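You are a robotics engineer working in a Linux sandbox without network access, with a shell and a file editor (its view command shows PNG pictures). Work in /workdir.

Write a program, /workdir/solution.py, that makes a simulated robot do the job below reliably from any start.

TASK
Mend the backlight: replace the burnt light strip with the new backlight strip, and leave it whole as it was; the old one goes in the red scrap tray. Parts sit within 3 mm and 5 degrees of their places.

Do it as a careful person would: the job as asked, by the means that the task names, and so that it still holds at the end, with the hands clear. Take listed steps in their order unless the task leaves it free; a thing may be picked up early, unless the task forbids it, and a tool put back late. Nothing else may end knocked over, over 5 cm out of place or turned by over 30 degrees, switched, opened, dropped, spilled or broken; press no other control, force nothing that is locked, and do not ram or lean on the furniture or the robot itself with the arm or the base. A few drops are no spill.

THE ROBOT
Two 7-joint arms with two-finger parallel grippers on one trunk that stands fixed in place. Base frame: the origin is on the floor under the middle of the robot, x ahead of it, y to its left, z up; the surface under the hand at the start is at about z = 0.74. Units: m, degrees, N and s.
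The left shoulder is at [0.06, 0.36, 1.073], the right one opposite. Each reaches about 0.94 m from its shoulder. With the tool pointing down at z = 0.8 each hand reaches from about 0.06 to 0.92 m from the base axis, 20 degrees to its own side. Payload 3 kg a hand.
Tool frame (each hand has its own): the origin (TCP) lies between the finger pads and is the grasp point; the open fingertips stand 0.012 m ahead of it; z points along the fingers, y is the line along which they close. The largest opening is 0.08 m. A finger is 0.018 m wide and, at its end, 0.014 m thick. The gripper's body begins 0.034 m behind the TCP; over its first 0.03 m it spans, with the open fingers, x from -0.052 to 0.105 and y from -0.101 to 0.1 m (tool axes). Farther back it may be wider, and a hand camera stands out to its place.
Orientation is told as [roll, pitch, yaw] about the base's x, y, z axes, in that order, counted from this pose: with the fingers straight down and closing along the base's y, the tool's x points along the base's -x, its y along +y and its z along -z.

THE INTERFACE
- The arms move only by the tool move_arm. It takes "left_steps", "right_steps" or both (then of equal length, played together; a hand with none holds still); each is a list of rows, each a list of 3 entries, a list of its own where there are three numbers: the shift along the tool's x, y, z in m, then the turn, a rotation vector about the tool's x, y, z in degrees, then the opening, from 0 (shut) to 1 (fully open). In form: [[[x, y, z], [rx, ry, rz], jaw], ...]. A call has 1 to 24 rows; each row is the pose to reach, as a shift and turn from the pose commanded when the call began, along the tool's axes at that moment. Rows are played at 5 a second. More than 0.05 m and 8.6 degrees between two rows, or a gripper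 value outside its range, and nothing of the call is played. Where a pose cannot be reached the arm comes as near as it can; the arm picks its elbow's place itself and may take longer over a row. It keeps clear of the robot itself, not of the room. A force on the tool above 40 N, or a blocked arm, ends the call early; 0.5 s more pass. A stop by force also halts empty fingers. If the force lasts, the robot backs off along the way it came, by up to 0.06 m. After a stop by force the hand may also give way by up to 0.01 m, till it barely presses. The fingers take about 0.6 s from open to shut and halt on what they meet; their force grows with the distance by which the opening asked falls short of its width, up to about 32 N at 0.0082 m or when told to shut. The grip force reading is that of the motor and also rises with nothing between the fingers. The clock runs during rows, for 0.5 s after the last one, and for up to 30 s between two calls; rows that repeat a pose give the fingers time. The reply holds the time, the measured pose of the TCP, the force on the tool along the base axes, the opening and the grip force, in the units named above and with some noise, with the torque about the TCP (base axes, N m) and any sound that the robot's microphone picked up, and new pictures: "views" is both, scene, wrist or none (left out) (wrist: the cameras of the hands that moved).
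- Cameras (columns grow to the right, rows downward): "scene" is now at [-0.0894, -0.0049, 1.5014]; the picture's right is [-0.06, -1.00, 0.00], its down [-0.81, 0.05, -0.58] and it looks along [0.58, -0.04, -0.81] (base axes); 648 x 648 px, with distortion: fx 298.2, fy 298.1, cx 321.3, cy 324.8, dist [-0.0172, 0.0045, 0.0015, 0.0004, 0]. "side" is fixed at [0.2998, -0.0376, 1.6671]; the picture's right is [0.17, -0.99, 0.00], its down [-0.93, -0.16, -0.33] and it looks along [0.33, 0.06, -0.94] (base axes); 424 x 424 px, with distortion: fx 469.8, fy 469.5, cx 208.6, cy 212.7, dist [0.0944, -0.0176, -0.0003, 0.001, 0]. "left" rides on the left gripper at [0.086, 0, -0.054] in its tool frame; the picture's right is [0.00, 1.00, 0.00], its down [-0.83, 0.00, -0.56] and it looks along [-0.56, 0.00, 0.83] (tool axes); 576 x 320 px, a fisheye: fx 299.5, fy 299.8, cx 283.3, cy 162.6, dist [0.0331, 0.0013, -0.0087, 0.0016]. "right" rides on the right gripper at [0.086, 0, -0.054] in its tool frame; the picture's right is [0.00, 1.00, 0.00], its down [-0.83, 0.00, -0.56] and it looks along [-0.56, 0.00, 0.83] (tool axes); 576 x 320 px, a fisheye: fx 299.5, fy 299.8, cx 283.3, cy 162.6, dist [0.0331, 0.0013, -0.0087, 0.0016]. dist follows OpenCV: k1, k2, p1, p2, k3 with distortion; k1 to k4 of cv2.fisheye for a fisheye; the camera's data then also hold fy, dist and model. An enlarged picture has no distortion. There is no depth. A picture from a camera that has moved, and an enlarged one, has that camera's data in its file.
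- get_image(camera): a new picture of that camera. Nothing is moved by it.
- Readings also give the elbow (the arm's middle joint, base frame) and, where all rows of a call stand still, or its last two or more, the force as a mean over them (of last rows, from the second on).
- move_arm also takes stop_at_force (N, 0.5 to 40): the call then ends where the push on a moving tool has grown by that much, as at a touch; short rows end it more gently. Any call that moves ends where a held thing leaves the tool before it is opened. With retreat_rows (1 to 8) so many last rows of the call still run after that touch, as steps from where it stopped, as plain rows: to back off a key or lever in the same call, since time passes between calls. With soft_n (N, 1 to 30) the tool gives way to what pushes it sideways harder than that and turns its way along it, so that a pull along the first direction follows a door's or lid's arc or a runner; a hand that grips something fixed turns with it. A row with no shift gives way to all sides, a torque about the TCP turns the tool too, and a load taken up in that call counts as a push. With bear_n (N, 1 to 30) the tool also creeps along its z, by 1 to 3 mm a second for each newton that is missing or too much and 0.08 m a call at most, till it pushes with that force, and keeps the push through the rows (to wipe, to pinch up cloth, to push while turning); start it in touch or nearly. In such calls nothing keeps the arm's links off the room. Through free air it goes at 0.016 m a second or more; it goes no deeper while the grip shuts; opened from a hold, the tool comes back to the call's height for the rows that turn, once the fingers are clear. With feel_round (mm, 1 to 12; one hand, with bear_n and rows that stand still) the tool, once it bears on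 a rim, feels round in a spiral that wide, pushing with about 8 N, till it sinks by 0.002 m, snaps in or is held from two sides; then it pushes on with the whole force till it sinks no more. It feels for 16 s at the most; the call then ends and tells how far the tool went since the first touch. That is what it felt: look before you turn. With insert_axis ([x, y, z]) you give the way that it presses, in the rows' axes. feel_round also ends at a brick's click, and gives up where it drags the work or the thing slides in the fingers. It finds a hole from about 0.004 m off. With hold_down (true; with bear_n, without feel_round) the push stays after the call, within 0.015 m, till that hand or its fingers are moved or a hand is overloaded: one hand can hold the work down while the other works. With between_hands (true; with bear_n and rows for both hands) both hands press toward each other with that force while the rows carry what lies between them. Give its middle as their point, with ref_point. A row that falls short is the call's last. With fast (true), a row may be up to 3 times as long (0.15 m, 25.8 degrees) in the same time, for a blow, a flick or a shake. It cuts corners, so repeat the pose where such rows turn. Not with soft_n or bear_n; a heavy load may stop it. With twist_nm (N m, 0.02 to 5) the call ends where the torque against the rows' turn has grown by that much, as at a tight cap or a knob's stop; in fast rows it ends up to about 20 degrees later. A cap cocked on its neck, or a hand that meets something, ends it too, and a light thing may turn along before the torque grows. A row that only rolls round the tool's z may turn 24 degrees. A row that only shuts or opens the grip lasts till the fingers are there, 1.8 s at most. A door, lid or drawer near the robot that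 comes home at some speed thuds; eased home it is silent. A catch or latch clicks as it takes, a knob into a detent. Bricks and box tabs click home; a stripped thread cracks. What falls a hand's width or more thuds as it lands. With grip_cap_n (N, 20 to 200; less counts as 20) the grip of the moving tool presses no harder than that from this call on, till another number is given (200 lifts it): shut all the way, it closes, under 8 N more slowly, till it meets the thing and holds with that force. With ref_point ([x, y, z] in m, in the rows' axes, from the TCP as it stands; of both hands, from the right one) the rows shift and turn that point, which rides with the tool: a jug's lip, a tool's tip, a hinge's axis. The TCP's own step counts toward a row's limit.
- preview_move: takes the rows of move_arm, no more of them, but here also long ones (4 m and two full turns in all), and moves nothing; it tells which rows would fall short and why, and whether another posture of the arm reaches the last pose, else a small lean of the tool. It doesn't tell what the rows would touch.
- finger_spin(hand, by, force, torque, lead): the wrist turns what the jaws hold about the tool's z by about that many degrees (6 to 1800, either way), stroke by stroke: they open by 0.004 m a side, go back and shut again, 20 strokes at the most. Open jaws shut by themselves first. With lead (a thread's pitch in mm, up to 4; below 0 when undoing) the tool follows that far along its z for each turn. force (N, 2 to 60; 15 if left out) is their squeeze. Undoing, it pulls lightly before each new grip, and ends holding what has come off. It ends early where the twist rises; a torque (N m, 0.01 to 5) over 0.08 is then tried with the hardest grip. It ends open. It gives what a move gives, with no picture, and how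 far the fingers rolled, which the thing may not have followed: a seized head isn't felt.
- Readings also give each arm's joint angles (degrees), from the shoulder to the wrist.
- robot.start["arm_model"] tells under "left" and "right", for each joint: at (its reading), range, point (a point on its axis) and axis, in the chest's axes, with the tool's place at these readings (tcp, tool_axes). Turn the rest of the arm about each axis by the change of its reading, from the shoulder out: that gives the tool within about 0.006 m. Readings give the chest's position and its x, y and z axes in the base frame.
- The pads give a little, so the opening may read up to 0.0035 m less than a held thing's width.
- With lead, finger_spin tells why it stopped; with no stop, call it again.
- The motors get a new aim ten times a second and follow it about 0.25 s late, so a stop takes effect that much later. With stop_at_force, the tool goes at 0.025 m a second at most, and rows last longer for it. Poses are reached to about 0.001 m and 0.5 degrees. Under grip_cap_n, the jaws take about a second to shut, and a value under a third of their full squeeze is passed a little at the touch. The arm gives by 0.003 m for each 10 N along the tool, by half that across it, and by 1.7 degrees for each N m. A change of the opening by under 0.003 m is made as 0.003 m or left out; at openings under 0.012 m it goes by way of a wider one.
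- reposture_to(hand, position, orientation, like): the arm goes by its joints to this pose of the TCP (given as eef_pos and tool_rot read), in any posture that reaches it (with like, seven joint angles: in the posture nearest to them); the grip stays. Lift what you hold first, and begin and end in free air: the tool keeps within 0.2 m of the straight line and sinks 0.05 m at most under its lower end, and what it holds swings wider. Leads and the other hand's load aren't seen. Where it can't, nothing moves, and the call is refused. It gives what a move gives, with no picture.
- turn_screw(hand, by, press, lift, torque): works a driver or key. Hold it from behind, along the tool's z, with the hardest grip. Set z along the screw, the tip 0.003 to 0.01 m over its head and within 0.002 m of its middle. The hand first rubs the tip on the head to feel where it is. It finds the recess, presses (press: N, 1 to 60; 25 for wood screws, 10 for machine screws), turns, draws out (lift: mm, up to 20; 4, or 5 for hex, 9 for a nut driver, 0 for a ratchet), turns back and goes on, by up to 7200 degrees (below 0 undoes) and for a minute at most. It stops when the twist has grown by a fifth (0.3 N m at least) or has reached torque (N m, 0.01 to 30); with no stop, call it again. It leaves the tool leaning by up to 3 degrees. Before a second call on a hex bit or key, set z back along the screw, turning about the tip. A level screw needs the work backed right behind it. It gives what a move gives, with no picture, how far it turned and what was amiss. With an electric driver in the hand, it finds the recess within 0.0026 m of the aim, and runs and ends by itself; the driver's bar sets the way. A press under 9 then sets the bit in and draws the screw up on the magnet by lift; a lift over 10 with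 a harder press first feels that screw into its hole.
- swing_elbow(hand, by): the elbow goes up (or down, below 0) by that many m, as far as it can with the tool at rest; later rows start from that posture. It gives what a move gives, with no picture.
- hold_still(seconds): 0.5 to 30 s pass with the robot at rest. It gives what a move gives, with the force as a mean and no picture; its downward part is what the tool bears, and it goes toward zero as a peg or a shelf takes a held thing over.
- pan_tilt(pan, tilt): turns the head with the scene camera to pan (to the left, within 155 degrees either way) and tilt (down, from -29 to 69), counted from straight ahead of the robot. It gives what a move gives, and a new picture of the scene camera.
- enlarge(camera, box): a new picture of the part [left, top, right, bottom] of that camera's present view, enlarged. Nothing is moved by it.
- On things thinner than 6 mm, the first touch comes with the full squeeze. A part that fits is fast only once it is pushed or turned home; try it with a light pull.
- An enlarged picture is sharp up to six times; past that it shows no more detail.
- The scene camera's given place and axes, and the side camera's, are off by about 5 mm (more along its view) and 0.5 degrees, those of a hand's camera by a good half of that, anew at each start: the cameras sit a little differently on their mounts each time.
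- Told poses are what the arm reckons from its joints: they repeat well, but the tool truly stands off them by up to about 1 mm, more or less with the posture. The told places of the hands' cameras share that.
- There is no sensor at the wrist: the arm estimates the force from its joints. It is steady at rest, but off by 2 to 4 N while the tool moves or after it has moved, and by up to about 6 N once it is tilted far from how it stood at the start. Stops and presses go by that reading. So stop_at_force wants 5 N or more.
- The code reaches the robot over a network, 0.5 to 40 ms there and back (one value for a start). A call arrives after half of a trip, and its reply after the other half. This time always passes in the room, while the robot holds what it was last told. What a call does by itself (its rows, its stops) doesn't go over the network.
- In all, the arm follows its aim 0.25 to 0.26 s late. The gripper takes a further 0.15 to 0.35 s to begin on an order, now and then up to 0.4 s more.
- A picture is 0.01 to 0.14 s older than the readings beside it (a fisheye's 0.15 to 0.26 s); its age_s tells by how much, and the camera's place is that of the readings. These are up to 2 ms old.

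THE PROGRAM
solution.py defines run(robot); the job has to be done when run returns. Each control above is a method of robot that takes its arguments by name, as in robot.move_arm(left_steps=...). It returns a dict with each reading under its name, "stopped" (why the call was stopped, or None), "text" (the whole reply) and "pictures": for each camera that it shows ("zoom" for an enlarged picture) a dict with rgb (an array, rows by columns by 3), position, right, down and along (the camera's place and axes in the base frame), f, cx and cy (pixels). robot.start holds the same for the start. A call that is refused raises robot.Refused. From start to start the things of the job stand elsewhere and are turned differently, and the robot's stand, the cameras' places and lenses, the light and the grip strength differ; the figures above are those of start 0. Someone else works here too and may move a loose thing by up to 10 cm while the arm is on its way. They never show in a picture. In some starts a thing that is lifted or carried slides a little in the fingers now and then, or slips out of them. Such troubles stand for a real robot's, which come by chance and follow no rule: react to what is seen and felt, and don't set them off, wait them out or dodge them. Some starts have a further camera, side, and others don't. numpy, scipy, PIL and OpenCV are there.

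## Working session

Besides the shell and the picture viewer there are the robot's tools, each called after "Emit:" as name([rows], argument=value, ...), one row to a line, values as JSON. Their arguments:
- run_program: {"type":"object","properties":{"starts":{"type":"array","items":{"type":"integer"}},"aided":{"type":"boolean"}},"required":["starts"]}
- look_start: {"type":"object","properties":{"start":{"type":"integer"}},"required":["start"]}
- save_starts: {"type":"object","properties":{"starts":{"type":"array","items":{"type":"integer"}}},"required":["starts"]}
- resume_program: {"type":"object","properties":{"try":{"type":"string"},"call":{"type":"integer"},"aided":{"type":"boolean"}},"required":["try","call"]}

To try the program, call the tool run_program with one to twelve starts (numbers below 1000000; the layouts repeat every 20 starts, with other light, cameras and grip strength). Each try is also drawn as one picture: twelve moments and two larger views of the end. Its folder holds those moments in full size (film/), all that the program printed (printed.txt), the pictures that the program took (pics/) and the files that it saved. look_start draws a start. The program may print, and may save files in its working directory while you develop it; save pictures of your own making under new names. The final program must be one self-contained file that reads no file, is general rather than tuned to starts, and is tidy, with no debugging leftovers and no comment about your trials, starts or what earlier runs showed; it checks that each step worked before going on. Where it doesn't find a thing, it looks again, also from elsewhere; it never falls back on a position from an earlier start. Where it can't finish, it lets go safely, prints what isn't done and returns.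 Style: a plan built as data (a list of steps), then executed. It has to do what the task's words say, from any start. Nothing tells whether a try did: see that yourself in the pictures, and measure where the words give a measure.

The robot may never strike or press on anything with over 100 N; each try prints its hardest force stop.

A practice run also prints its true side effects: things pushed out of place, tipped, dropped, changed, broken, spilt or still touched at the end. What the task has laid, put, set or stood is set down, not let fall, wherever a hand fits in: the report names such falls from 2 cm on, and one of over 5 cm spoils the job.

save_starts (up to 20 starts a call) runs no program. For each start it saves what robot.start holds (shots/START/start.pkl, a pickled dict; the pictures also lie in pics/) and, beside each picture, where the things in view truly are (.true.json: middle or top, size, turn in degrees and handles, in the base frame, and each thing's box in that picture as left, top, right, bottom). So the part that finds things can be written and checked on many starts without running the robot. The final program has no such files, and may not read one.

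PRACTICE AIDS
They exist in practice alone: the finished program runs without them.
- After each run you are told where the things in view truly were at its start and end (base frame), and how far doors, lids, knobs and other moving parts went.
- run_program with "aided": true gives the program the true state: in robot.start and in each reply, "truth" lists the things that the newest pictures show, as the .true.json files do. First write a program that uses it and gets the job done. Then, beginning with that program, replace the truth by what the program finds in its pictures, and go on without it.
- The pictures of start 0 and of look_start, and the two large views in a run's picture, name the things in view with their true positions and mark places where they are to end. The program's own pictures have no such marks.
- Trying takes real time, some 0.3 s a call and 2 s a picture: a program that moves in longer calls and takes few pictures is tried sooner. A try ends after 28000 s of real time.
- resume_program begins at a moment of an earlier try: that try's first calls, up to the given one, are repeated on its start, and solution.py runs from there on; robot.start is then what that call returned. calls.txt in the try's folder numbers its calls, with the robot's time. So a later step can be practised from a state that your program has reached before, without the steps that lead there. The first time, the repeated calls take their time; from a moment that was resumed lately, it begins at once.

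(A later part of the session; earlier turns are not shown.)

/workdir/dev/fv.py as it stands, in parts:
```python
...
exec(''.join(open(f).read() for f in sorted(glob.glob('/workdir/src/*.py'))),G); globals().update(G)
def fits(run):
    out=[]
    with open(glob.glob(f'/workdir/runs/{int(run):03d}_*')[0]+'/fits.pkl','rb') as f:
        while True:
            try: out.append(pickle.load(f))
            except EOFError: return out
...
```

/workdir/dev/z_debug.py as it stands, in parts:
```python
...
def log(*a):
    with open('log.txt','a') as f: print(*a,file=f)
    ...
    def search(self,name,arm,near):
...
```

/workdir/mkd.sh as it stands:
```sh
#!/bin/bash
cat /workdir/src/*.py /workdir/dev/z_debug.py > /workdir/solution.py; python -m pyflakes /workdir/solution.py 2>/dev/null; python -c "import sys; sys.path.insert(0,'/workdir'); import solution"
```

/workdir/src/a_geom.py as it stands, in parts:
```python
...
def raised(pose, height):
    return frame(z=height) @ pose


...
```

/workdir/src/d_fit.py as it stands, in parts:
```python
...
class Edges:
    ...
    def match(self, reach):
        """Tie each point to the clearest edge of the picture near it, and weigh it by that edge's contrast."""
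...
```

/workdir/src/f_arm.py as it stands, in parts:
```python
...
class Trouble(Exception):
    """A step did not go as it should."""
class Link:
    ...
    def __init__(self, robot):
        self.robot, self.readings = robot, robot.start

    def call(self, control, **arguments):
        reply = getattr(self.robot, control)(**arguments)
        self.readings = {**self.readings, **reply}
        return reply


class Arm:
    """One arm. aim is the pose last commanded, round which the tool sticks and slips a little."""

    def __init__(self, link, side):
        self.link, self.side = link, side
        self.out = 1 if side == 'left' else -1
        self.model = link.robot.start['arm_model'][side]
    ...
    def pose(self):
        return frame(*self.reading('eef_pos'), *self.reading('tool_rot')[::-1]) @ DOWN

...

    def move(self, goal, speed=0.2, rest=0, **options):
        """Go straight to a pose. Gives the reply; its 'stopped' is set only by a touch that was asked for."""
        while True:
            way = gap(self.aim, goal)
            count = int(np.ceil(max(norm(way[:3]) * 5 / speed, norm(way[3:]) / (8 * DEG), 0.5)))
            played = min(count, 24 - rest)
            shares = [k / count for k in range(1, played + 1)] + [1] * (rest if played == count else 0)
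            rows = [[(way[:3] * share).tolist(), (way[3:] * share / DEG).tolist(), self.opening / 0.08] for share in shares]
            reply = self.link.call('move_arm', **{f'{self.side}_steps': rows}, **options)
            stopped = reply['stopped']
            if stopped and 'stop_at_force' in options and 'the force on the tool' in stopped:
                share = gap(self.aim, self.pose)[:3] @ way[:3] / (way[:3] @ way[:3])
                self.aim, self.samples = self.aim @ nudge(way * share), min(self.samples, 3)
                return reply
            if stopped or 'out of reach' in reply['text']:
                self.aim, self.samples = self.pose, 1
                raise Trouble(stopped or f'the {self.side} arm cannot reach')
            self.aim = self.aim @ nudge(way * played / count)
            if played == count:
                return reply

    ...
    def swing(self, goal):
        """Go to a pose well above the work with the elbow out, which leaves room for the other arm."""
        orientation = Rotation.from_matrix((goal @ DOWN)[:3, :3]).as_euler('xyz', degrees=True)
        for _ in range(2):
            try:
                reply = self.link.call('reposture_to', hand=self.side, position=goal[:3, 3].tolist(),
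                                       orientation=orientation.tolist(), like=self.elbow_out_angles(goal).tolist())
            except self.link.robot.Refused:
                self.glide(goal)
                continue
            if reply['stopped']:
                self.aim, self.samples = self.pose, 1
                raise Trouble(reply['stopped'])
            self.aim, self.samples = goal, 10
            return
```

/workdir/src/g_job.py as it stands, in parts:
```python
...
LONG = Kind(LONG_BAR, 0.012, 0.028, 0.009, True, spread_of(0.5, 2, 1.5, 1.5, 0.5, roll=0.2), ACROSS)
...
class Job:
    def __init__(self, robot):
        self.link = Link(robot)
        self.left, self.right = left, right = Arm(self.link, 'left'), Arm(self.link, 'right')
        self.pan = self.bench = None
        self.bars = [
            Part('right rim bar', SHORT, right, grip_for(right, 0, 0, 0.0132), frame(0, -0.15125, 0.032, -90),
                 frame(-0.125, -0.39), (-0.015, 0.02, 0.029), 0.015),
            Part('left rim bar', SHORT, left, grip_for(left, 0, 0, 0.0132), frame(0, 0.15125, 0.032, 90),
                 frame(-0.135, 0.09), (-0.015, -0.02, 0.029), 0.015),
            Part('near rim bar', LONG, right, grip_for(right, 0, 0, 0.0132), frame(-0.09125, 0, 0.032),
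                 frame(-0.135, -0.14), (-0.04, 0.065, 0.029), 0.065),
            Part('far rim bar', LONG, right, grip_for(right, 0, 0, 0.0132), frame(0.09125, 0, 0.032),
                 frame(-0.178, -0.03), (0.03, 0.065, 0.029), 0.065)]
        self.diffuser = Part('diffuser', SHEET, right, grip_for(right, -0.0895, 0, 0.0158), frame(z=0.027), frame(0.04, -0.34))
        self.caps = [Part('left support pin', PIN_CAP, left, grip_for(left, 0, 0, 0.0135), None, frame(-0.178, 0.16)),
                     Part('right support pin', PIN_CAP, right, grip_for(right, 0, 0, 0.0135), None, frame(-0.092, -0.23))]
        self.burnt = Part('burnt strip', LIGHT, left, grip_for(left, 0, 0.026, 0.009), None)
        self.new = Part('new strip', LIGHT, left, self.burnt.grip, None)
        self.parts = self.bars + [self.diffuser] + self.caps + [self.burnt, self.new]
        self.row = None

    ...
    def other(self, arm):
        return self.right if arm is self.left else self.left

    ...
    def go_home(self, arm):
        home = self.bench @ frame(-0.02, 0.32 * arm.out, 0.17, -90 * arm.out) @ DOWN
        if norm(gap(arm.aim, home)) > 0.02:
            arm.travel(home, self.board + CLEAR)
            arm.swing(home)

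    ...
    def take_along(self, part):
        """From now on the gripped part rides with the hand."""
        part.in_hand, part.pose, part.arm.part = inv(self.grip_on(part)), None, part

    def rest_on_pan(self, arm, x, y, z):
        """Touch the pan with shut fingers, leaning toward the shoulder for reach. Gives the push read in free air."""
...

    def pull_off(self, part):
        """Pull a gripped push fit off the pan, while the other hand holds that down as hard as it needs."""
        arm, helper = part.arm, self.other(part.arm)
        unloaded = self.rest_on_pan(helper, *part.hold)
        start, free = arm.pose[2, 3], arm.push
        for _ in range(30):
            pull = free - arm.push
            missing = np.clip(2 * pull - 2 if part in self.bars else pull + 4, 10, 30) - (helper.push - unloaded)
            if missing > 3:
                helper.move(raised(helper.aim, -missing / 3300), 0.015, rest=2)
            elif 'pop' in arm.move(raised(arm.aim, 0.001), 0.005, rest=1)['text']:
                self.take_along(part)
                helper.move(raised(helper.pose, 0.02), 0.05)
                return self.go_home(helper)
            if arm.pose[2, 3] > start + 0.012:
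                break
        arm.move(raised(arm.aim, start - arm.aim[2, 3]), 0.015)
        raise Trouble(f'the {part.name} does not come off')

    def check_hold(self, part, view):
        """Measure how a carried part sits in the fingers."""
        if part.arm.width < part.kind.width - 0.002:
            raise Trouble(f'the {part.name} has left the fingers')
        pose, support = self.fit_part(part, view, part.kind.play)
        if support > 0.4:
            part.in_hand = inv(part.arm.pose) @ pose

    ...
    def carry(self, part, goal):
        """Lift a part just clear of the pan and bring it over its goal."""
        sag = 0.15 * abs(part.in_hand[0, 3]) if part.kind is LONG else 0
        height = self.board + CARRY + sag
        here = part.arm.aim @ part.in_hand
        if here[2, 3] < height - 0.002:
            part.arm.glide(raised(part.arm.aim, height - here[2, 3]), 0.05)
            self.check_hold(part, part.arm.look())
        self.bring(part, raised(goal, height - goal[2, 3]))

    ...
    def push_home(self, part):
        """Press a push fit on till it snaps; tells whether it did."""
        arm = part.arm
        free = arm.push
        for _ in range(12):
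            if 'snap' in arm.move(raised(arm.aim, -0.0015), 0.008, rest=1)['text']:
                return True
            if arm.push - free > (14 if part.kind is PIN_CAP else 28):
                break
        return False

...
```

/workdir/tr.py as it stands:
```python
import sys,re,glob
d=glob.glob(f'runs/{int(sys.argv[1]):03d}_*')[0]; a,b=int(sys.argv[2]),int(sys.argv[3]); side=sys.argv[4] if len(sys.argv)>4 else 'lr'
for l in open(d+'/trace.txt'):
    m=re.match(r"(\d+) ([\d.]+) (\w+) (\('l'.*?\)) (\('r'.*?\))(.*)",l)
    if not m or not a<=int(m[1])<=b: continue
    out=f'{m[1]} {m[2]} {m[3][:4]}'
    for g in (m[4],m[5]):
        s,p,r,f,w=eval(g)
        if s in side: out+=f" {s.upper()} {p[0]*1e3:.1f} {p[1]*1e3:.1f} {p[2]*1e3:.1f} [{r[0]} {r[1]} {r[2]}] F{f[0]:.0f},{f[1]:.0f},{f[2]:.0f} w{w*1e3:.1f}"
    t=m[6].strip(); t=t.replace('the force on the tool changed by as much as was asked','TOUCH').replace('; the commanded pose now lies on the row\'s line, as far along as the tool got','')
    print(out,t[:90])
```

```bash
cd /workdir; for s in 14 3 7; do cut -c1-170 runs/022_start$s/log.txt; done; python tr.py 22 45 75
```

```text
== find_pan  #0 t=0.0
  SEARCH pan [0.647, -0.19, 0.768] -90.0 0 [0.748, 0.789] None
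== calibrate_camera left #3 t=3.8
  pan l #21 f4 [-0.0 0.0 0.1 | -0.01 0.01 -0.03] s=0.99/198 T(-0,-0,-0 yaw -0 tilt 0)
  fix [-0.2 -0.5 -8.2 | -0.13 0.09 0.05] pan [ 0.6472 -0.1899  0.7481]
== calibrate_camera right #21 t=36.5
  pan r #39 f9 [0.0 0.3 -0.2 | -0.02 -0.01 0.18] s=0.90/199 T(-1,-0,0 yaw -0 tilt 0)
  fix [3.4 -1.0 -3.7 | -0.02 0.09 -0.01] pan [ 0.6481 -0.1896  0.7477]
== set_aside right rim bar #39 t=65.9
  pan r #42 f10 [-0.0 0.0 -0.0 | -0.02 -0.01 -0.01] s=0.91/199 T(-1,-0,0 yaw -0 tilt 0)
  #61 t=93.0 heard: pop
  PULL right rim bar max 7 last [(1, 22, 11.9), (1, 22, 13.0)] n 14
  TROUBLE the right rim bar does not come off #70
  pan r #80 f11 [0.9 -1.6 0.1 | -0.01 -0.01 -0.10] s=0.88/216 T(-2,0,0 yaw 0 tilt 0)
  PULL right rim bar max 0 last [(0, 10, 12.0), (0, 10, 12.8)] n 13
  TROUBLE the right rim bar does not come off #104
  pan r #114 f12 [0.1 -0.1 -0.0 | -0.01 -0.01 -0.05] s=0.87/215 T(-1,0,0 yaw 0 tilt 0)
  PULL right rim bar max 1 last [(1, 9, 11.7), (1, 10, 12.7)] n 14
  TROUBLE the right rim bar does not come off #139
END
== find_pan  #0 t=0.0
  SEARCH pan [0.647, -0.09, 0.768] -90.0 0 [0.748, 0.789] None
== calibrate_camera left #3 t=3.7
  pan l #21 f4 [0.4 0.2 -0.2 | -0.01 0.01 -0.07] s=0.96/196 T(1,1,0 yaw 0 tilt 0)
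  fix [0.8 -0.5 -1.0 | -0.31 0.06 -0.04] pan [ 0.6464 -0.0908  0.7476]
== calibrate_camera right #21 t=37.5
  pan r #39 f9 [0.4 0.1 -0.2 | 0.04 0.02 0.09] s=0.93/201 T(-1,-0,0 yaw -0 tilt 0)
  fix [-0.0 -1.9 -2.3 | 0.22 0.13 0.11] pan [ 0.6478 -0.0899  0.7477]
== set_aside right rim bar #39 t=67.9
  pan r #42 f10 [0.1 0.1 -0.1 | 0.03 0.01 0.00] s=0.92/200 T(-1,-0,0 yaw -0 tilt 0)
  #57 t=93.0 heard: pop
  PULL right rim bar max 6 last [(6, 10, 1.0), (6, 11, 1.6)] n 5
  held #64 f11 [0.1 -1.9 0.2 | -0.72 0.01 -0.13] s=0.81/26 T(1,0,-0 yaw 90 tilt 0) w=11.6
  held #67 f12 [-0.4 0.6 0.3 | 0.13 -0.01 0.03] s=0.88/24 T(-1,2,-2 yaw 90 tilt 1) w=11.6
  let go z=1.5
== set_aside left rim bar #71 t=110.2
  pan l #77 f13 [-1.9 -1.2 0.6 | -0.01 0.02 -0.19] s=0.96/168 T(1,1,-0 yaw 0 tilt 0)
  #95 t=140.7 heard: pop
  PULL left rim bar max 8 last [(1, 18, 11.9), (1, 18, 13.2)] n 14
  TROUBLE the left rim bar does not come off #103
  pan l #112 f14 [0.3 0.6 -0.2 | 0.01 0.02 0.02] s=0.97/191 T(2,0,-0 yaw 0 tilt 0)
  PULL left rim bar max 2 last [(2, 10, 12.7), (2, 10, 13.8)] n 14
  TROUBLE the left rim bar does not come off #136
  pan l #146 f15 [0.6 -0.1 0.1 | 0.01 0.02 0.02] s=0.97/191 T(1,1,-0 yaw -0 tilt 0)
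  PULL left rim bar max 2 last [(2, 9, 11.4), (2, 9, 12.6)] n 13
  TROUBLE the left rim bar does not come off #169
END
== find_pan  #0 t=0.0
  SEARCH pan [0.547, -0.09, 0.768] -90.0 0 [0.748, 0.789] None
== calibrate_camera left #3 t=4.1
  pan l #21 f4 [0.2 0.2 -0.3 | -0.02 0.01 -0.10] s=0.98/197 T(1,-1,1 yaw 0 tilt 0)
  fix [0.1 -0.4 -1.0 | 0.18 0.23 0.10] pan [ 0.5459 -0.0893  0.7474]
== calibrate_camera right #21 t=37.9
  pan r #39 f9 [0.2 0.3 -0.1 | 0.03 0.01 0.04] s=0.93/194 T(-0,-1,0 yaw 0 tilt 0)
  fix [1.4 2.1 -0.6 | 0.20 0.29 0.16] pan [ 0.5471 -0.0887  0.7475]
== set_aside right rim bar #39 t=70.2
  pan r #42 f10 [0.0 -0.0 -0.0 | 0.04 0.01 0.01] s=0.93/194 T(-0,-1,1 yaw 0 tilt 0)
  ## MOVED backlight pan [ 0. -1. -7.] -90.0
  PULL right rim bar max 20 last [(19, 31, 11.5), (20, 32, 12.2)] n 18
  TROUBLE the right rim bar does not come off #74
  pan r #84 f11 [0.7 -0.2 0.1 | 0.04 0.00 -0.04] s=0.94/209 T(0,-1,0 yaw 0 tilt 0)
  #109 t=157.6 heard: pop | stopped in row 3 (left hand): the force on the tool passed its limit at 40 N (the readings are from after the stop); the commanded pose is now
  PULL right rim bar max 19 last [(19, 33, 4.2), (19, 34, 4.9)] n 11
  TROUBLE stopped in row 3 (left hand): the force on the tool passed its limit at 40 N (the readings are from after the stop); the commanded pose is now the measured one 
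  pan r #118 f12 [0.0 0.0 0.2 | 0.00 -0.00 -0.32] s=0.97/208 T(0,-1,0 yaw 0 tilt 0)
  PULL right rim bar max 2 last [(2, 8, 11.4), (1, 8, 12.6)] n 13
  TROUBLE the right rim bar does not come off #141
END
45 74.5 move L 626.6 228.9 917.9 [0.0 0.1 -90.1] F-0,0,1 w0.0 R 633.6 -241.0 792.8 [0.0 0.0 0.3] F1,-1,0 w28.1 
46 75.8 move L 626.6 228.8 917.9 [0.0 0.1 -90.1] F-0,0,0 w0.0 R 633.6 -241.3 792.8 [0.0 0.0 0.3] F1,-2,0 w11.6 
47 78.5 repo L 633.0 -9.8 869.2 [6.9 -5.3 -90.0] F1,2,0 w0.0 R 633.4 -241.3 792.8 [0.0 0.0 0.2] F1,0,0 w11.6 
48 79.6 move L 632.7 -69.0 819.6 [6.8 -5.2 -90.0] F0,0,1 w0.0 R 633.3 -241.3 792.8 [0.0 0.0 0.2] F1,-1,0 w11.6 
49 81.8 move L 632.8 -70.0 795.4 [6.9 -5.3 -90.0] F1,1,1 w0.0 R 633.4 -241.3 792.8 [0.0 0.0 0.2] F1,-1,0 w11.6 
50 83.7 move L 633.1 -69.9 791.0 [6.8 -5.3 -90.0] F1,0,4 w0.0 R 633.4 -241.3 792.8 [0.0 0.0 0.2] F1,-1,0 w11.6 stopped in row 7 (left hand): TOUCH
51 84.8 move L 633.2 -69.9 790.4 [6.8 -5.2 -90.0] F-0,1,6 w0.0 R 633.4 -241.3 792.8 [0.0 0.0 0.2] F1,-1,0 w11.6 
52 86.0 move L 633.2 -69.9 790.2 [6.8 -5.2 -90.0] F-1,2,9 w0.0 R 633.4 -241.3 792.8 [0.0 -0.1 0.2] F2,-2,0 w11.6 
53 87.8 move L 633.2 -69.9 790.2 [6.8 -5.2 -90.0] F-2,2,10 w0.0 R 633.4 -241.4 792.8 [0.0 0.0 0.2] F2,-1,-3 w11.6 
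54 88.9 move L 633.2 -70.0 790.3 [6.8 -5.2 -90.0] F-2,2,10 w0.0 R 633.3 -241.4 793.1 [-0.1 0.0 0.1] F2,-1,-5 w11.6 
55 90.0 move L 633.2 -69.9 790.6 [6.8 -5.2 -90.0] F-2,2,10 w0.0 R 633.5 -241.2 793.8 [-0.2 0.0 0.1] F2,-0,-6 w11.6 
56 91.2 move L 633.3 -69.9 790.9 [6.8 -5.2 -90.0] F-2,2,11 w0.0 R 633.4 -241.2 794.4 [-0.2 0.0 0.1] F2,-0,-6 w11.6 
57 93.0 move L 633.3 -69.9 790.2 [6.8 -5.2 -90.0] F-1,2,9 w0.0 R 633.3 -241.1 797.6 [0.0 -0.1 0.2] F0,-1,0 w11.6 heard: pop
58 94.1 move L 633.5 -69.7 809.8 [6.8 -5.3 -90.0] F1,0,1 w0.0 R 633.4 -241.1 797.5 [0.0 0.0 0.3] F0,-1,0 w11.6 
59 94.8 move L 633.7 -69.6 831.9 [6.9 -5.3 -90.0] F0,0,-0 w0.0 R 633.5 -241.2 797.4 [0.0 0.0 0.2] F0,-1,-0 w11.6 
60 96.9 move L 626.9 229.8 918.3 [0.1 -0.2 -90.0] F1,0,0 w0.0 R 633.7 -241.4 797.2 [0.1 0.0 0.2] F1,-1,0 w11.6 
61 98.0 repo L 626.8 229.8 917.6 [0.0 -0.1 -89.9] F0,0,0 w0.0 R 633.6 -241.1 797.3 [0.0 0.0 0.3] F1,-1,-0 w11.6 
62 98.9 move L 627.0 229.8 917.7 [0.0 -0.1 -89.9] F1,0,0 w0.0 R 633.2 -240.9 809.5 [0.0 -0.1 0.3] F1,-1,1 w11.6 
63 100.0 hold L 626.9 229.8 917.7 [0.0 -0.1 -89.9] F1,-0,0 w0.0 R 633.2 -241.0 809.3 [0.0 0.0 0.3] F1,-1,1 w11.6 
64 100.0 get_ L 626.9 229.8 917.7 [0.0 -0.1 -89.9] F1,-0,0 w0.0 R 633.2 -241.0 809.3 [0.0 0.0 0.3] F1,-1,1 w11.6 taken
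65 103.3 move L 627.1 229.9 917.6 [0.0 -0.1 -89.9] F1,0,0 w0.0 R 522.9 -493.3 809.5 [0.0 -0.7 89.9] F0,1,-0 w11.6 
66 104.5 hold L 626.9 229.9 917.7 [0.0 -0.1 -89.9] F1,-0,0 w0.0 R 523.1 -493.4 809.4 [0.0 -0.7 90.4] F1,-0,0 w11.6 
67 104.5 get_ L 626.9 229.9 917.7 [0.0 -0.1 -89.9] F1,-0,0 w0.0 R 523.1 -493.4 809.4 [0.0 -0.7 90.4] F1,-0,0 w11.6 taken
68 105.8 move L 626.9 230.0 917.7 [0.0 -0.1 -89.9] F1,0,0 w0.0 R 523.2 -494.4 772.5 [0.0 -0.7 90.4] F2,-1,-0 w11.6 
69 108.0 move L 626.9 229.9 917.7 [0.0 -0.1 -89.9] F0,-0,0 w0.0 R 523.4 -494.1 761.9 [0.0 -0.7 90.4] F1,-0,2 w11.6 stopped in row 8 (right hand): TOUCH
70 109.3 move L 626.9 229.8 917.7 [0.0 -0.1 -89.9] F1,-0,0 w0.0 R 523.4 -494.1 762.0 [0.0 -0.7 90.4] F1,-1,1 w27.5 
71 110.2 move L 627.1 229.8 917.6 [0.0 -0.1 -89.9] F1,0,0 w0.0 R 523.6 -494.0 791.8 [0.0 -0.7 90.4] F0,-1,0 w27.5 
72 111.1 move L 626.9 229.9 917.7 [0.0 -0.1 -89.9] F1,0,0 w0.0 R 523.6 -495.0 833.3 [0.0 -0.7 90.4] F1,-1,1 w27.5 
73 112.4 move L 626.8 229.9 917.9 [0.0 -0.1 -89.9] F0,-0,0 w0.0 R 627.5 -409.7 918.1 [0.1 0.1 90.1] F1,0,0 w27.5 
74 113.6 repo L 626.7 229.7 917.9 [0.0 -0.1 -89.9] F1,0,0 w0.0 R 627.8 -409.5 917.6 [0.0 0.0 90.1] F0,-0,1 w27.5 
75 115.8 move L 647.5 -50.0 872.2 [-0.1 0.1 -44.7] F-1,1,1 w0.0 R 627.5 -410.7 917.5 [0.0 0.1 90.1] F-0,0,2 w27.5 
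```

```bash
cd /workdir
python - <<'E'
s=open('src/g_job.py').read()
def rep(a,b,c=1):
    global s
    assert s.count(a)>=1,a
    s=s.replace(a,b)
rep("(-0.015, 0.02, 0.029), 0.015)","(-0.055, 0.01, 0.029), 0.055)")
rep("(-0.015, -0.02, 0.029), 0.015)","(-0.055, -0.01, 0.029), 0.055)")
i=s.index("    def pull_off("); j=s.index("    def check_hold(")
s=s[:i]+'''    def pull_off(self, part):
        """Pull a gripped push fit off the pan, while the other hand holds that down as hard as it needs."""
        arm, helper = part.arm, self.other(part.arm)
        unloaded = self.rest_on_pan(helper, *part.hold)
        start, free = arm.pose[2, 3], arm.push
        self.link.sounds = ''
        for _ in range(45):
            rise, pull, press = arm.pose[2, 3] - start, free - arm.push, helper.push - unloaded
            if 'pop' in self.link.sounds or rise > 0.008 and pull < 3:
                self.take_along(part)
                helper.move(raised(helper.pose, 0.02), 0.05)
                return self.go_home(helper)
            if rise > 0.012:
                break
            if press < 8 or rise > 0.0015 and press < min(2 * pull + 6, 32):
                helper.move(raised(helper.aim, -0.001), 0.01, rest=2, bump=True)
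            else:
                arm.move(raised(arm.aim, 0.001), 0.005, rest=1, bump=True)
        arm.move(raised(arm.aim, start - arm.aim[2, 3]), 0.015)
        raise Trouble(f'the {part.name} does not come off')

'''+s[j:]
rep("sag = 0.15 * abs(part.in_hand[0, 3]) if part.kind is LONG else 0","sag = 0.15 * abs(part.in_hand[0, 3]) if part in self.bars else 0")
rep("""            if 'snap' in arm.move(raised(arm.aim, -0.0015), 0.008, rest=1)['text']:""","""            if 'snap' in arm.move(raised(arm.aim, -0.0015), 0.008, rest=1, bump=True)['text']:""")
open('src/g_job.py','w').write(s)
s=open('src/f_arm.py').read()
rep("""        self.robot, self.readings = robot, robot.start
""","""        self.robot, self.readings, self.sounds = robot, robot.start, ''
""")
rep("""        self.readings = {**self.readings, **reply}
""","""        self.readings = {**self.readings, **reply}
        self.sounds += ''.join(line for line in reply['text'].splitlines() if line.startswith('heard'))
""")
rep("def move(self, goal, speed=0.2, rest=0, **options):","def move(self, goal, speed=0.2, rest=0, bump=False, **options):")
rep("""            if stopped or 'out of reach' in reply['text']:
                self.aim, self.samples = self.pose, 1
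""","""            if stopped or 'out of reach' in reply['text']:
                self.link.lose_aims()
                if bump and 'passed its limit' in str(stopped):
                    return reply
""")
rep("""            if reply['stopped']:
                self.aim, self.samples = self.pose, 1
""","""            if reply['stopped']:
                self.link.lose_aims()
""")
rep("""        return reply


class Arm:""","""        return reply

    def lose_aims(self):
        \"\"\"After a stop, the poses commanded are the measured ones.\"\"\"
        for arm in self.arms:
            arm.aim, arm.samples = arm.pose, 1


class Arm:""")
rep("""        self.robot, self.readings, self.sounds = robot, robot.start, ''
""","""        self.robot, self.readings, self.sounds = robot, robot.start, ''
        self.arms = Arm(self, 'left'), Arm(self, 'right')
""")
open('src/f_arm.py','w').write(s)
s=open('src/g_job.py').read()
rep("self.left, self.right = left, right = Arm(self.link, 'left'), Arm(self.link, 'right')","self.left, self.right = left, right = self.link.arms")
open('src/g_job.py','w').write(s)
E
./mkd.sh; grep -h "passed its" runs/022_start7/trace.txt | cut -c200-600; python tr.py 22 100 113 2>/dev/null | head -0; sed -i 's/^d=glob.glob(f.runs\/{int(sys.argv\[1\]):03d}_\*.)\[0\]/r,_,st=sys.argv[1].partition(":"); d=glob.glob(f"runs\/{int(r):03d}_start{st or chr(42)}")[0]/' tr.py; sed -i "s/glob.glob(f'\/workdir\/runs\/{int(run):03d}_\*')\[0\]/rundir(run)/; s/^def fits(run):/def rundir(run):\n    r,_,st=str(run).partition(':'); return glob.glob(f'\/workdir\/runs\/{int(r):03d}_start{st or chr(42)}')[0]\ndef fits(run):/" dev/fv.py; python tr.py 22:7 105 111
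```

```text
 3 (left hand): the force on the tool passed its limit at 40 N (the readings are from after the stop); the commanded pose is now the measured one
105 153.1 move L 532.9 -69.9 790.2 [4.1 -3.4 -90.1] F-6,7,32 w0.0 R 532.5 -240.9 794.8 [-0.4 0.1 -0.2] F2,-2,-17 w11.5 
106 154.2 move L 532.9 -69.9 790.5 [4.1 -3.4 -90.1] F-6,7,32 w0.0 R 532.2 -240.7 795.4 [-0.4 0.1 -0.2] F2,-3,-19 w11.5 
107 155.3 move L 533.1 -69.7 790.9 [4.2 -3.4 -90.1] F-6,7,33 w0.0 R 532.2 -240.9 796.6 [-0.4 0.1 -0.1] F4,0,-20 w11.5 
108 156.4 move L 533.1 -69.8 791.2 [4.2 -3.4 -90.1] F-6,8,34 w0.0 R 532.3 -240.9 797.3 [-0.5 0.1 -0.2] F4,-1,-19 w11.5 
109 157.6 move L 534.3 -68.7 790.0 [4.1 -3.3 -90.0] F2,2,6 w0.0 R 533.4 -240.3 799.9 [-0.2 -0.2 -0.2] F-3,-2,3 w11.6 heard: pop | stopped in row 3 (left hand): the force on the tool passed its limit at 40 N 
110 158.7 move L 533.5 -69.3 845.0 [4.2 -3.4 -90.1] F-0,-2,1 w0.0 R 533.2 -240.0 799.3 [-0.2 -0.1 -0.2] F-2,-0,0 w11.5 
111 160.7 move L 533.2 -69.7 845.0 [4.2 -3.4 -90.1] F-1,-2,1 w0.0 R 532.9 -240.3 798.2 [-0.2 -0.1 -0.2] F-1,-1,2 w27.5 
```

Emit:
run_program(starts=[7,14,1,3,9,12], aided=true)

```text
start 7: the program ran to its end; ended at 826 s after 714 calls; force stops 3, the hardest at 40 N; side effects: none; picture: runs/023_start7/film.png
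truly, at the start (base frame, m): new backlight strip middle [0.517, 0.135, 0.763], turned 0.0 degrees; framed diffuser middle [0.547, -0.09, 0.782], turned -90.0 degrees; long rim bar middle [0.456, -0.09, 0.786], turned -90.0 degrees; long rim bar middle [0.638, -0.09, 0.786], turned -90.0 degrees; short rim bar middle [0.547, 0.061, 0.786], turned -90.0 degrees; short rim bar middle [0.547, -0.241, 0.786], turned -90.0 degrees; backlight scrap top [0.517, 0.245, 0.752], turned -90.0 degrees; red scrap tray middle [0.517, 0.245, 0.759], turned -90.0 degrees; backlight pan middle [0.547, -0.09, 0.768], turned -90.0 degrees; repair board middle [0.517, -0.12, 0.749], turned -90.0 degrees; leaflet middle [0.839, -0.03, 0.873], turned -95.0 degrees; yellow cloth middle [0.72, 0.484, 0.76], its own corners [[0.627, 0.554, 0.741], [0.662, 0.452, 0.741], [0.782, 0.389, 0.741], [0.713, 0.57, 0.758]], 22% lying open
truly, at the end (base frame, m): new backlight strip middle [0.548, -0.092, 0.762], turned -91.0 degrees; framed diffuser middle [0.548, -0.092, 0.782], turned -91.0 degrees; long rim bar middle [0.457, -0.091, 0.786], turned -91.0 degrees; long rim bar middle [0.64, -0.093, 0.786], turned -91.0 degrees; short rim bar middle [0.55, 0.059, 0.786], turned -91.0 degrees; short rim bar middle [0.546, -0.243, 0.786], turned -91.0 degrees; burnt light strip middle [0.519, 0.244, 0.757], turned 0.0 degrees; backlight scrap top [0.517, 0.245, 0.752], turned -90.0 degrees; red scrap tray middle [0.517, 0.245, 0.759], turned -90.0 degrees; white lead plug middle [0.646, -0.643, 0.752], turned 0.0 degrees; repair board middle [0.518, -0.12, 0.749], turned -90.0 degrees; grey lead plug middle [0.634, -0.703, 0.752], turned -2.0 degrees; yellow cloth middle [0.72, 0.484, 0.76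], its own corners [[0.627, 0.554, 0.741], [0.662, 0.452, 0.741], [0.782, 0.389, 0.741], [0.713, 0.57, 0.758]], 22% lying open; backlight pan middle [0.548, -0.092, 0.768], turned -91.0 degrees; blue lead plug middle [0.604, -0.758, 0.752], turned -4.0 degrees; lead board middle [0.74, -0.698, 0.744], turned -90.0 degrees

start 14: the program ran to its end; ended at 773 s after 657 calls; force stops 0; side effects: none; picture: runs/023_start14/film.png
truly, at the start (base frame, m): new backlight strip middle [0.617, 0.035, 0.763], turned 0.0 degrees; framed diffuser middle [0.647, -0.19, 0.782], turned -90.0 degrees; long rim bar middle [0.556, -0.19, 0.786], turned -90.0 degrees; long rim bar middle [0.738, -0.19, 0.786], turned -90.0 degrees; short rim bar middle [0.647, -0.039, 0.786], turned -90.0 degrees; short rim bar middle [0.647, -0.341, 0.786], turned -90.0 degrees; backlight scrap top [0.617, 0.145, 0.752], turned -90.0 degrees; red scrap tray middle [0.617, 0.145, 0.759], turned -90.0 degrees; repair board middle [0.617, -0.22, 0.749], turned -90.0 degrees; backlight pan middle [0.647, -0.19, 0.768], turned -90.0 degrees; yellow cloth middle [0.82, 0.384, 0.76], its own corners [[0.727, 0.453, 0.741], [0.762, 0.352, 0.741], [0.883, 0.289, 0.741], [0.813, 0.47, 0.758]], 22% lying open
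truly, at the end (base frame, m): new backlight strip middle [0.654, -0.191, 0.762], turned -90.0 degrees; framed diffuser middle [0.654, -0.191, 0.782], turned -90.0 degrees; long rim bar middle [0.563, -0.191, 0.786], turned -90.0 degrees; long rim bar middle [0.745, -0.191, 0.786], turned -90.0 degrees; short rim bar middle [0.655, -0.04, 0.786], turned -90.0 degrees; short rim bar middle [0.654, -0.342, 0.786], turned -90.0 degrees; burnt light strip middle [0.616, 0.144, 0.757], turned 0.0 degrees; backlight scrap top [0.617, 0.145, 0.752], turned -90.0 degrees; red scrap tray middle [0.617, 0.145, 0.759], turned -90.0 degrees; white lead plug middle [0.746, -0.743, 0.752], turned 0.0 degrees; repair board middle [0.618, -0.22, 0.749], turned -90.0 degrees; grey lead plug middle [0.733, -0.803, 0.752], turned -2.0 degrees; yellow cloth middle [0.82, 0.384, 0.76], its own corners [[0.727, 0.453, 0.741], [0.762, 0.352, 0.741], [0.883, 0.289, 0.741], [0.813, 0.47, 0.758]], 22% lying open; white lead middle [0.84, -0.743, 0.751]; backlight pan middle [0.654, -0.191, 0.768], turned -90.0 degrees; blue lead plug middle [0.703, -0.858, 0.752], turned -4.0 degrees

start 1: the program ran to its end; ended at 129 s after 108 calls; force stops 0; side effects: none; picture: runs/023_start1/film.png
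truly, at the start (base frame, m): new backlight strip middle [0.567, 0.135, 0.763], turned 0.0 degrees; framed diffuser middle [0.597, -0.09, 0.782], turned -90.0 degrees; long rim bar middle [0.506, -0.09, 0.786], turned -90.0 degrees; long rim bar middle [0.688, -0.09, 0.786], turned -90.0 degrees; short rim bar middle [0.597, 0.061, 0.786], turned -90.0 degrees; short rim bar middle [0.597, -0.241, 0.786], turned -90.0 degrees; backlight scrap top [0.602, 0.211, 0.752], turned 88.0 degrees; red scrap tray middle [0.602, 0.211, 0.759], turned 88.0 degrees; repair board middle [0.567, -0.12, 0.749], turned -90.0 degrees; backlight pan middle [0.597, -0.09, 0.768], turned -90.0 degrees; yellow cloth middle [0.77, 0.484, 0.76], its own corners [[0.677, 0.553, 0.741], [0.712, 0.452, 0.741], [0.833, 0.389, 0.741], [0.763, 0.57, 0.758]], 22% lying open; leaflet middle [0.893, -0.078, 0.873], turned -95.0 degrees
truly, at the end (base frame, m): new backlight strip middle [0.567, 0.135, 0.763], turned 0.0 degrees; framed diffuser middle [0.597, -0.09, 0.782], turned -90.0 degrees; long rim bar middle [0.506, -0.09, 0.786], turned -90.0 degrees; long rim bar middle [0.688, -0.091, 0.786], turned -90.0 degrees; short rim bar middle [0.597, 0.061, 0.786], turned -90.0 degrees; short rim bar middle [0.597, -0.242, 0.787], turned -90.0 degrees; backlight scrap top [0.602, 0.211, 0.752], turned 88.0 degrees; repair board middle [0.567, -0.12, 0.749], turned -90.0 degrees; backlight pan middle [0.597, -0.09, 0.768], turned -90.0 degrees; red scrap tray middle [0.602, 0.211, 0.759], turned 88.0 degrees; leaflet middle [0.893, -0.078, 0.873], turned -95.0 degrees; yellow cloth middle [0.77, 0.484, 0.76], its own corners [[0.677, 0.553, 0.741], [0.712, 0.452, 0.741], [0.833, 0.389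, 0.741], [0.763, 0.57, 0.758]], 22% lying open; white lead plug middle [0.696, -0.643, 0.752], turned 0.0 degrees
Not finished: gave up

start 3: the program ran to its end; ended at 925 s after 842 calls; force stops 2, the hardest at 40 N; side effects: none; picture: runs/023_start3/film.png
truly, at the start (base frame, m): new backlight strip middle [0.617, 0.135, 0.763], turned 0.0 degrees; framed diffuser middle [0.647, -0.09, 0.782], turned -90.0 degrees; long rim bar middle [0.556, -0.09, 0.786], turned -90.0 degrees; long rim bar middle [0.738, -0.09, 0.786], turned -90.0 degrees; short rim bar middle [0.647, 0.061, 0.786], turned -90.0 degrees; short rim bar middle [0.647, -0.241, 0.786], turned -90.0 degrees; backlight scrap top [0.617, 0.245, 0.752], turned -90.0 degrees; red scrap tray middle [0.617, 0.245, 0.759], turned -90.0 degrees; repair board middle [0.617, -0.12, 0.749], turned -90.0 degrees; backlight pan middle [0.647, -0.09, 0.768], turned -90.0 degrees
truly, at the end (base frame, m): new backlight strip middle [0.648, -0.093, 0.762], turned -90.0 degrees; framed diffuser middle [0.648, -0.093, 0.782], turned -90.0 degrees; long rim bar middle [0.557, -0.092, 0.786], turned -90.0 degrees; long rim bar middle [0.739, -0.093, 0.786], turned -90.0 degrees; short rim bar middle [0.512, 0.001, 0.754], turned -180.0 degrees; short rim bar middle [0.522, -0.479, 0.754], turned 0.0 degrees; burnt light strip middle [0.618, 0.244, 0.757], turned 0.0 degrees; backlight scrap top [0.617, 0.245, 0.752], turned -90.0 degrees; backlight pan middle [0.648, -0.092, 0.768], turned -90.0 degrees; repair board middle [0.617, -0.12, 0.749], turned -90.0 degrees; red scrap tray middle [0.617, 0.245, 0.759], turned -90.0 degrees; white lead plug middle [0.746,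 -0.643, 0.752], turned 0.0 degrees; grey lead plug middle [0.733, -0.703, 0.752], turned -2.0 degrees; leaflet middle [0.918, -0.211, 0.873], turned -89.0 degrees; lead board middle [0.84, -0.698, 0.744], turned -90.0 degrees; grey lead middle [0.84, -0.703, 0.751]
Not finished: gave up

start 9: the program ran to its end; ended at 790 s after 678 calls; force stops 3, the hardest at 40 N; side effects: none; picture: runs/023_start9/film.png
truly, at the start (base frame, m): new backlight strip middle [0.517, 0.135, 0.763], turned 0.0 degrees; framed diffuser middle [0.547, -0.09, 0.782], turned -90.0 degrees; long rim bar middle [0.456, -0.09, 0.786], turned -90.0 degrees; long rim bar middle [0.638, -0.09, 0.786], turned -90.0 degrees; short rim bar middle [0.547, 0.061, 0.786], turned -90.0 degrees; short rim bar middle [0.547, -0.241, 0.786], turned -90.0 degrees; backlight scrap top [0.517, 0.245, 0.752], turned -90.0 degrees; backlight pan middle [0.547, -0.09, 0.768], turned -90.0 degrees; repair board middle [0.517, -0.12, 0.749], turned -90.0 degrees; red scrap tray middle [0.517, 0.245, 0.759], turned -90.0 degrees; leaflet middle [0.842, -0.119, 0.873], turned -88.0 degrees; yellow cloth middle [0.72, 0.484, 0.76], its own corners [[0.627, 0.554, 0.741], [0.662, 0.452, 0.741], [0.782, 0.389, 0.741], [0.713, 0.57, 0.758]], 22% lying open
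truly, at the end (base frame, m): new backlight strip middle [0.55, -0.092, 0.762], turned -90.0 degrees; framed diffuser middle [0.55, -0.092, 0.782], turned -90.0 degrees; long rim bar middle [0.459, -0.092, 0.786], turned -90.0 degrees; long rim bar middle [0.642, -0.092, 0.786], turned -90.0 degrees; short rim bar middle [0.551, 0.059, 0.786], turned -90.0 degrees; short rim bar middle [0.55, -0.243, 0.786], turned -90.0 degrees; burnt light strip middle [0.516, 0.244, 0.757], turned 0.0 degrees; backlight scrap top [0.517, 0.244, 0.752], turned -90.0 degrees; red scrap tray middle [0.517, 0.244, 0.759], turned -90.0 degrees; white lead plug middle [0.646, -0.643, 0.752], turned 0.0 degrees; repair board middle [0.517, -0.12, 0.749], turned -90.0 degrees; grey lead plug middle [0.634, -0.703, 0.752], turned -2.0 degrees; yellow cloth middle [0.72, 0.484, 0.76], its own corners [[0.627, 0.554, 0.741], [0.662, 0.452, 0.741], [0.782, 0.389, 0.741], [0.713, 0.57, 0.758]], 22% lying open; backlight pan middle [0.55, -0.092, 0.768], turned -90.0 degrees; blue lead plug middle [0.604, -0.758, 0.752], turned -4.0 degrees; lead board middle [0.74, -0.698, 0.744], turned -90.0 degrees

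start 12: the program ran to its end; ended at 683 s after 578 calls; force stops 0; side effects: none; picture: runs/023_start12/film.png
truly, at the start (base frame, m): new backlight strip middle [0.517, 0.085, 0.763], turned 0.0 degrees; framed diffuser middle [0.547, -0.14, 0.782], turned -90.0 degrees; long rim bar middle [0.456, -0.14, 0.786], turned -90.0 degrees; long rim bar middle [0.638, -0.14, 0.786], turned -90.0 degrees; short rim bar middle [0.547, 0.011, 0.786], turned -90.0 degrees; short rim bar middle [0.547, -0.291, 0.786], turned -90.0 degrees; backlight scrap top [0.509, 0.172, 0.752], turned -98.0 degrees; red scrap tray middle [0.509, 0.172, 0.759], turned -98.0 degrees; repair board middle [0.517, -0.17, 0.749], turned -90.0 degrees; backlight pan middle [0.547, -0.14, 0.768], turned -90.0 degrees; leaflet middle [0.818, -0.254, 0.873], turned -88.0 degrees; white lead plug middle [0.646, -0.693, 0.752], turned 0.0 degrees
truly, at the end (base frame, m): new backlight strip middle [0.546, -0.142, 0.762], turned -90.0 degrees; framed diffuser middle [0.546, -0.142, 0.782], turned -90.0 degrees; long rim bar middle [0.455, -0.142, 0.786], turned -90.0 degrees; long rim bar middle [0.637, -0.143, 0.786], turned -90.0 degrees; short rim bar middle [0.413, -0.051, 0.754], turned 180.0 degrees; short rim bar middle [0.421, -0.529, 0.754], turned 0.0 degrees; burnt light strip middle [0.51, 0.173, 0.757], turned -8.0 degrees; backlight scrap top [0.509, 0.172, 0.752], turned -98.0 degrees; backlight pan middle [0.546, -0.142, 0.768], turned -90.0 degrees; repair board middle [0.517, -0.17, 0.749], turned -90.0 degrees; red scrap tray middle [0.509, 0.172, 0.759], turned -98.0 degrees; white lead plug middle [0.646, -0.693, 0.752], turned 0.0 degrees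; grey lead plug middle [0.634, -0.753, 0.752], turned -2.0 degrees; leaflet middle [0.818, -0.254, 0.873], turned -88.0 degrees; blue lead plug middle [0.604, -0.808, 0.752], turned -4.0 degrees; lead board middle [0.74, -0.748, 0.744], turned -90.0 degrees
Not finished: gave up
```

```bash
cd /workdir; cat > lg.py <<'E'
"""lg.py RUN [starts] : one short line per step"""
import sys,glob,re
run=int(sys.argv[1]); ds=[d for d in sorted(glob.glob(f'runs/{run:03d}_*')) if len(sys.argv)<3 or d.split('start')[1] in sys.argv[2:]]
for d in ds:
    print('#####',d); out=''
    for l in open(d+'/log.txt'):
        l=l.rstrip()
        if l.startswith('=='):
            w=l.split(); out+=' | '+{'set_aside':'-','put_in':'+'}.get(w[1],w[1][:5]+' ')+''.join(x[0] for x in w[2:-2])
        elif m:=re.search(r'PULL.*max (\d+) last.*\((-?\d+), (-?\d+), (-?[\d.]+)\), \(',l): out+=f' {m[1]}/{m[3]}N'
        elif m:=re.match(r'  touch \[(\S+) (\S+) (\S+)',l): out+=f' t{m[3]}'
        elif 'TROUBLE' in l or 'MOVED' in l or 'CRASH' in l or 'REFUSED' in l or 'ROW' in l or 'NOTE' in l: out+=' <'+re.sub(' +',' ',l.strip().replace('TROUBLE ','').replace('the ',''))[:70]+' '+''.join(re.findall(r'#\d+$',l)[:len(l)>80])+'>'
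        elif m:=re.search(r'(#\d+).*heard: (?!pop|snap)([^|]*)',l): out+=f' <{m[1]} {m[2][:40]}>'
        elif m:=re.search(r'(#\d+).*\((\w)\w+ hand\).*passed its',l): out+=f' <{m[1]} 40N{m[2]}>'
        elif m:=re.search(r'(#\d+).*(left the tool|out of reach)',l): out+=f' <{m[1]} {m[2]}>'
        elif l=='END': out+=' END'
    print(out)
E
python lg.py 23
```

```text
##### runs/023_start1
 | find_  | calib l | calib r | -rrb 12/12N <#70 left the tool> <stopped in row 2 (right hand): held thing left tool; commanded pose is #70> <right rim bar is not to be seen #90 > <right rim bar is not to be seen #107 > END
##### runs/023_start12
 | find_  | calib l | calib r | -rrb 11/9N | -lrb 14/12N | -nrb 15/11N | -frb 16/26N | -d | find_  <ROW 0 > | -lsp 7/15N | -rsp 4/13N | scrap bs | +ns t-0.3 | +rsp t2.2 | +lsp t3.8 | +d t0.3 | +frb t1.0 | +nrb <something is in way of gripping near rim bar #495 > <something is in way of gripping near rim bar #508 > t5.5 | +lrb <something is in way of gripping left rim bar #550 > <something is in way of gripping left rim bar #563 > <something is in way of gripping left rim bar #575 > END
##### runs/023_start14
 | find_  | calib l | calib r | -rrb 6/11N | -lrb 14/12N | -nrb 9/16N | -frb 14/11N | -d | find_  <ROW 0 > | -lsp 6/11N | -rsp 2/12N | scrap bs | +ns t-0.2 | +rsp t4.6 t4.3 t1.2 | +lsp t5.0 t4.0 t4.1 t2.2 | +d t-0.1 | +frb t-0.2 | +nrb t2.8 | +lrb t5.5 | +rrb t1.4 END
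##### runs/023_start3
 | find_  | calib l | calib r | -rrb 3/12N | -lrb 10/11N | -nrb <#150 40Nl> 19/15N | -frb <#190 40Nl> 8/11N | -d | find_  <ROW 0 > | -lsp 6/21N | -rsp 6/9N | scrap bs | +ns t-0.1 | +rsp t3.5 | +lsp t4.7 t4.6 t4.5 t4.5 t4.6 t2.7 | +d t11.8 t14.5 <pan is not where it was #517 > t-0.0 | +frb t-0.0 | +nrb t3.2 | +lrb t10.6 t10.2 t10.4 t9.0 t9.8 t9.8 <left rim bar does not go into its seat #677 > t9.5 t10.2 t9.4 t10.3 t9.6 t9.4 <left rim bar does not go into its seat #753 > t10.0 t10.2 t9.9 t9.6 t10.7 t10.9 <left rim bar does not go into its seat #830 > END
##### runs/023_start7
 | find_  | calib l | calib r | -rrb 20/32N | -lrb 12/10N | -nrb 16/11N <#166 40Nr> <#167 40Nr> <stopped in row 1 (right hand): force on tool passed its limit at 40 N  #167> | -frb 10/10N | -d <#240 40Nr> | find_  <ROW 0 > | -lsp 8/11N | -rsp 4/15N | scrap bs | +ns t-0.3 | +rsp t4.9 t4.9 t2.5 | +lsp t4.2 t3.8 t4.0 t4.0 t3.7 t3.6 t3.8 t1.7 | +d t-0.3 | +frb t0.6 | +nrb t3.0 | +lrb t1.7 | +rrb t2.5 END
##### runs/023_start9
 | find_  | calib l | calib r | -rrb 16/10N | -lrb <#104 40Nr> 10/10N | -nrb 21/30N | -frb <#197 40Nl> 14/10N | -d | find_  <ROW 0 > | -lsp 8/10N | -rsp 4/16N <#316 40Nr> | scrap bs | +ns t-0.2 | +rsp t4.9 t4.8 t2.4 | +lsp t3.4 | +d t-0.4 | +frb t0.9 | +nrb t2.9 | +lrb t9.8 t8.8 t9.9 t9.0 t9.7 t8.7 <left rim bar does not go into its seat #602 > t1.2 | +rrb t2.1 END
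```

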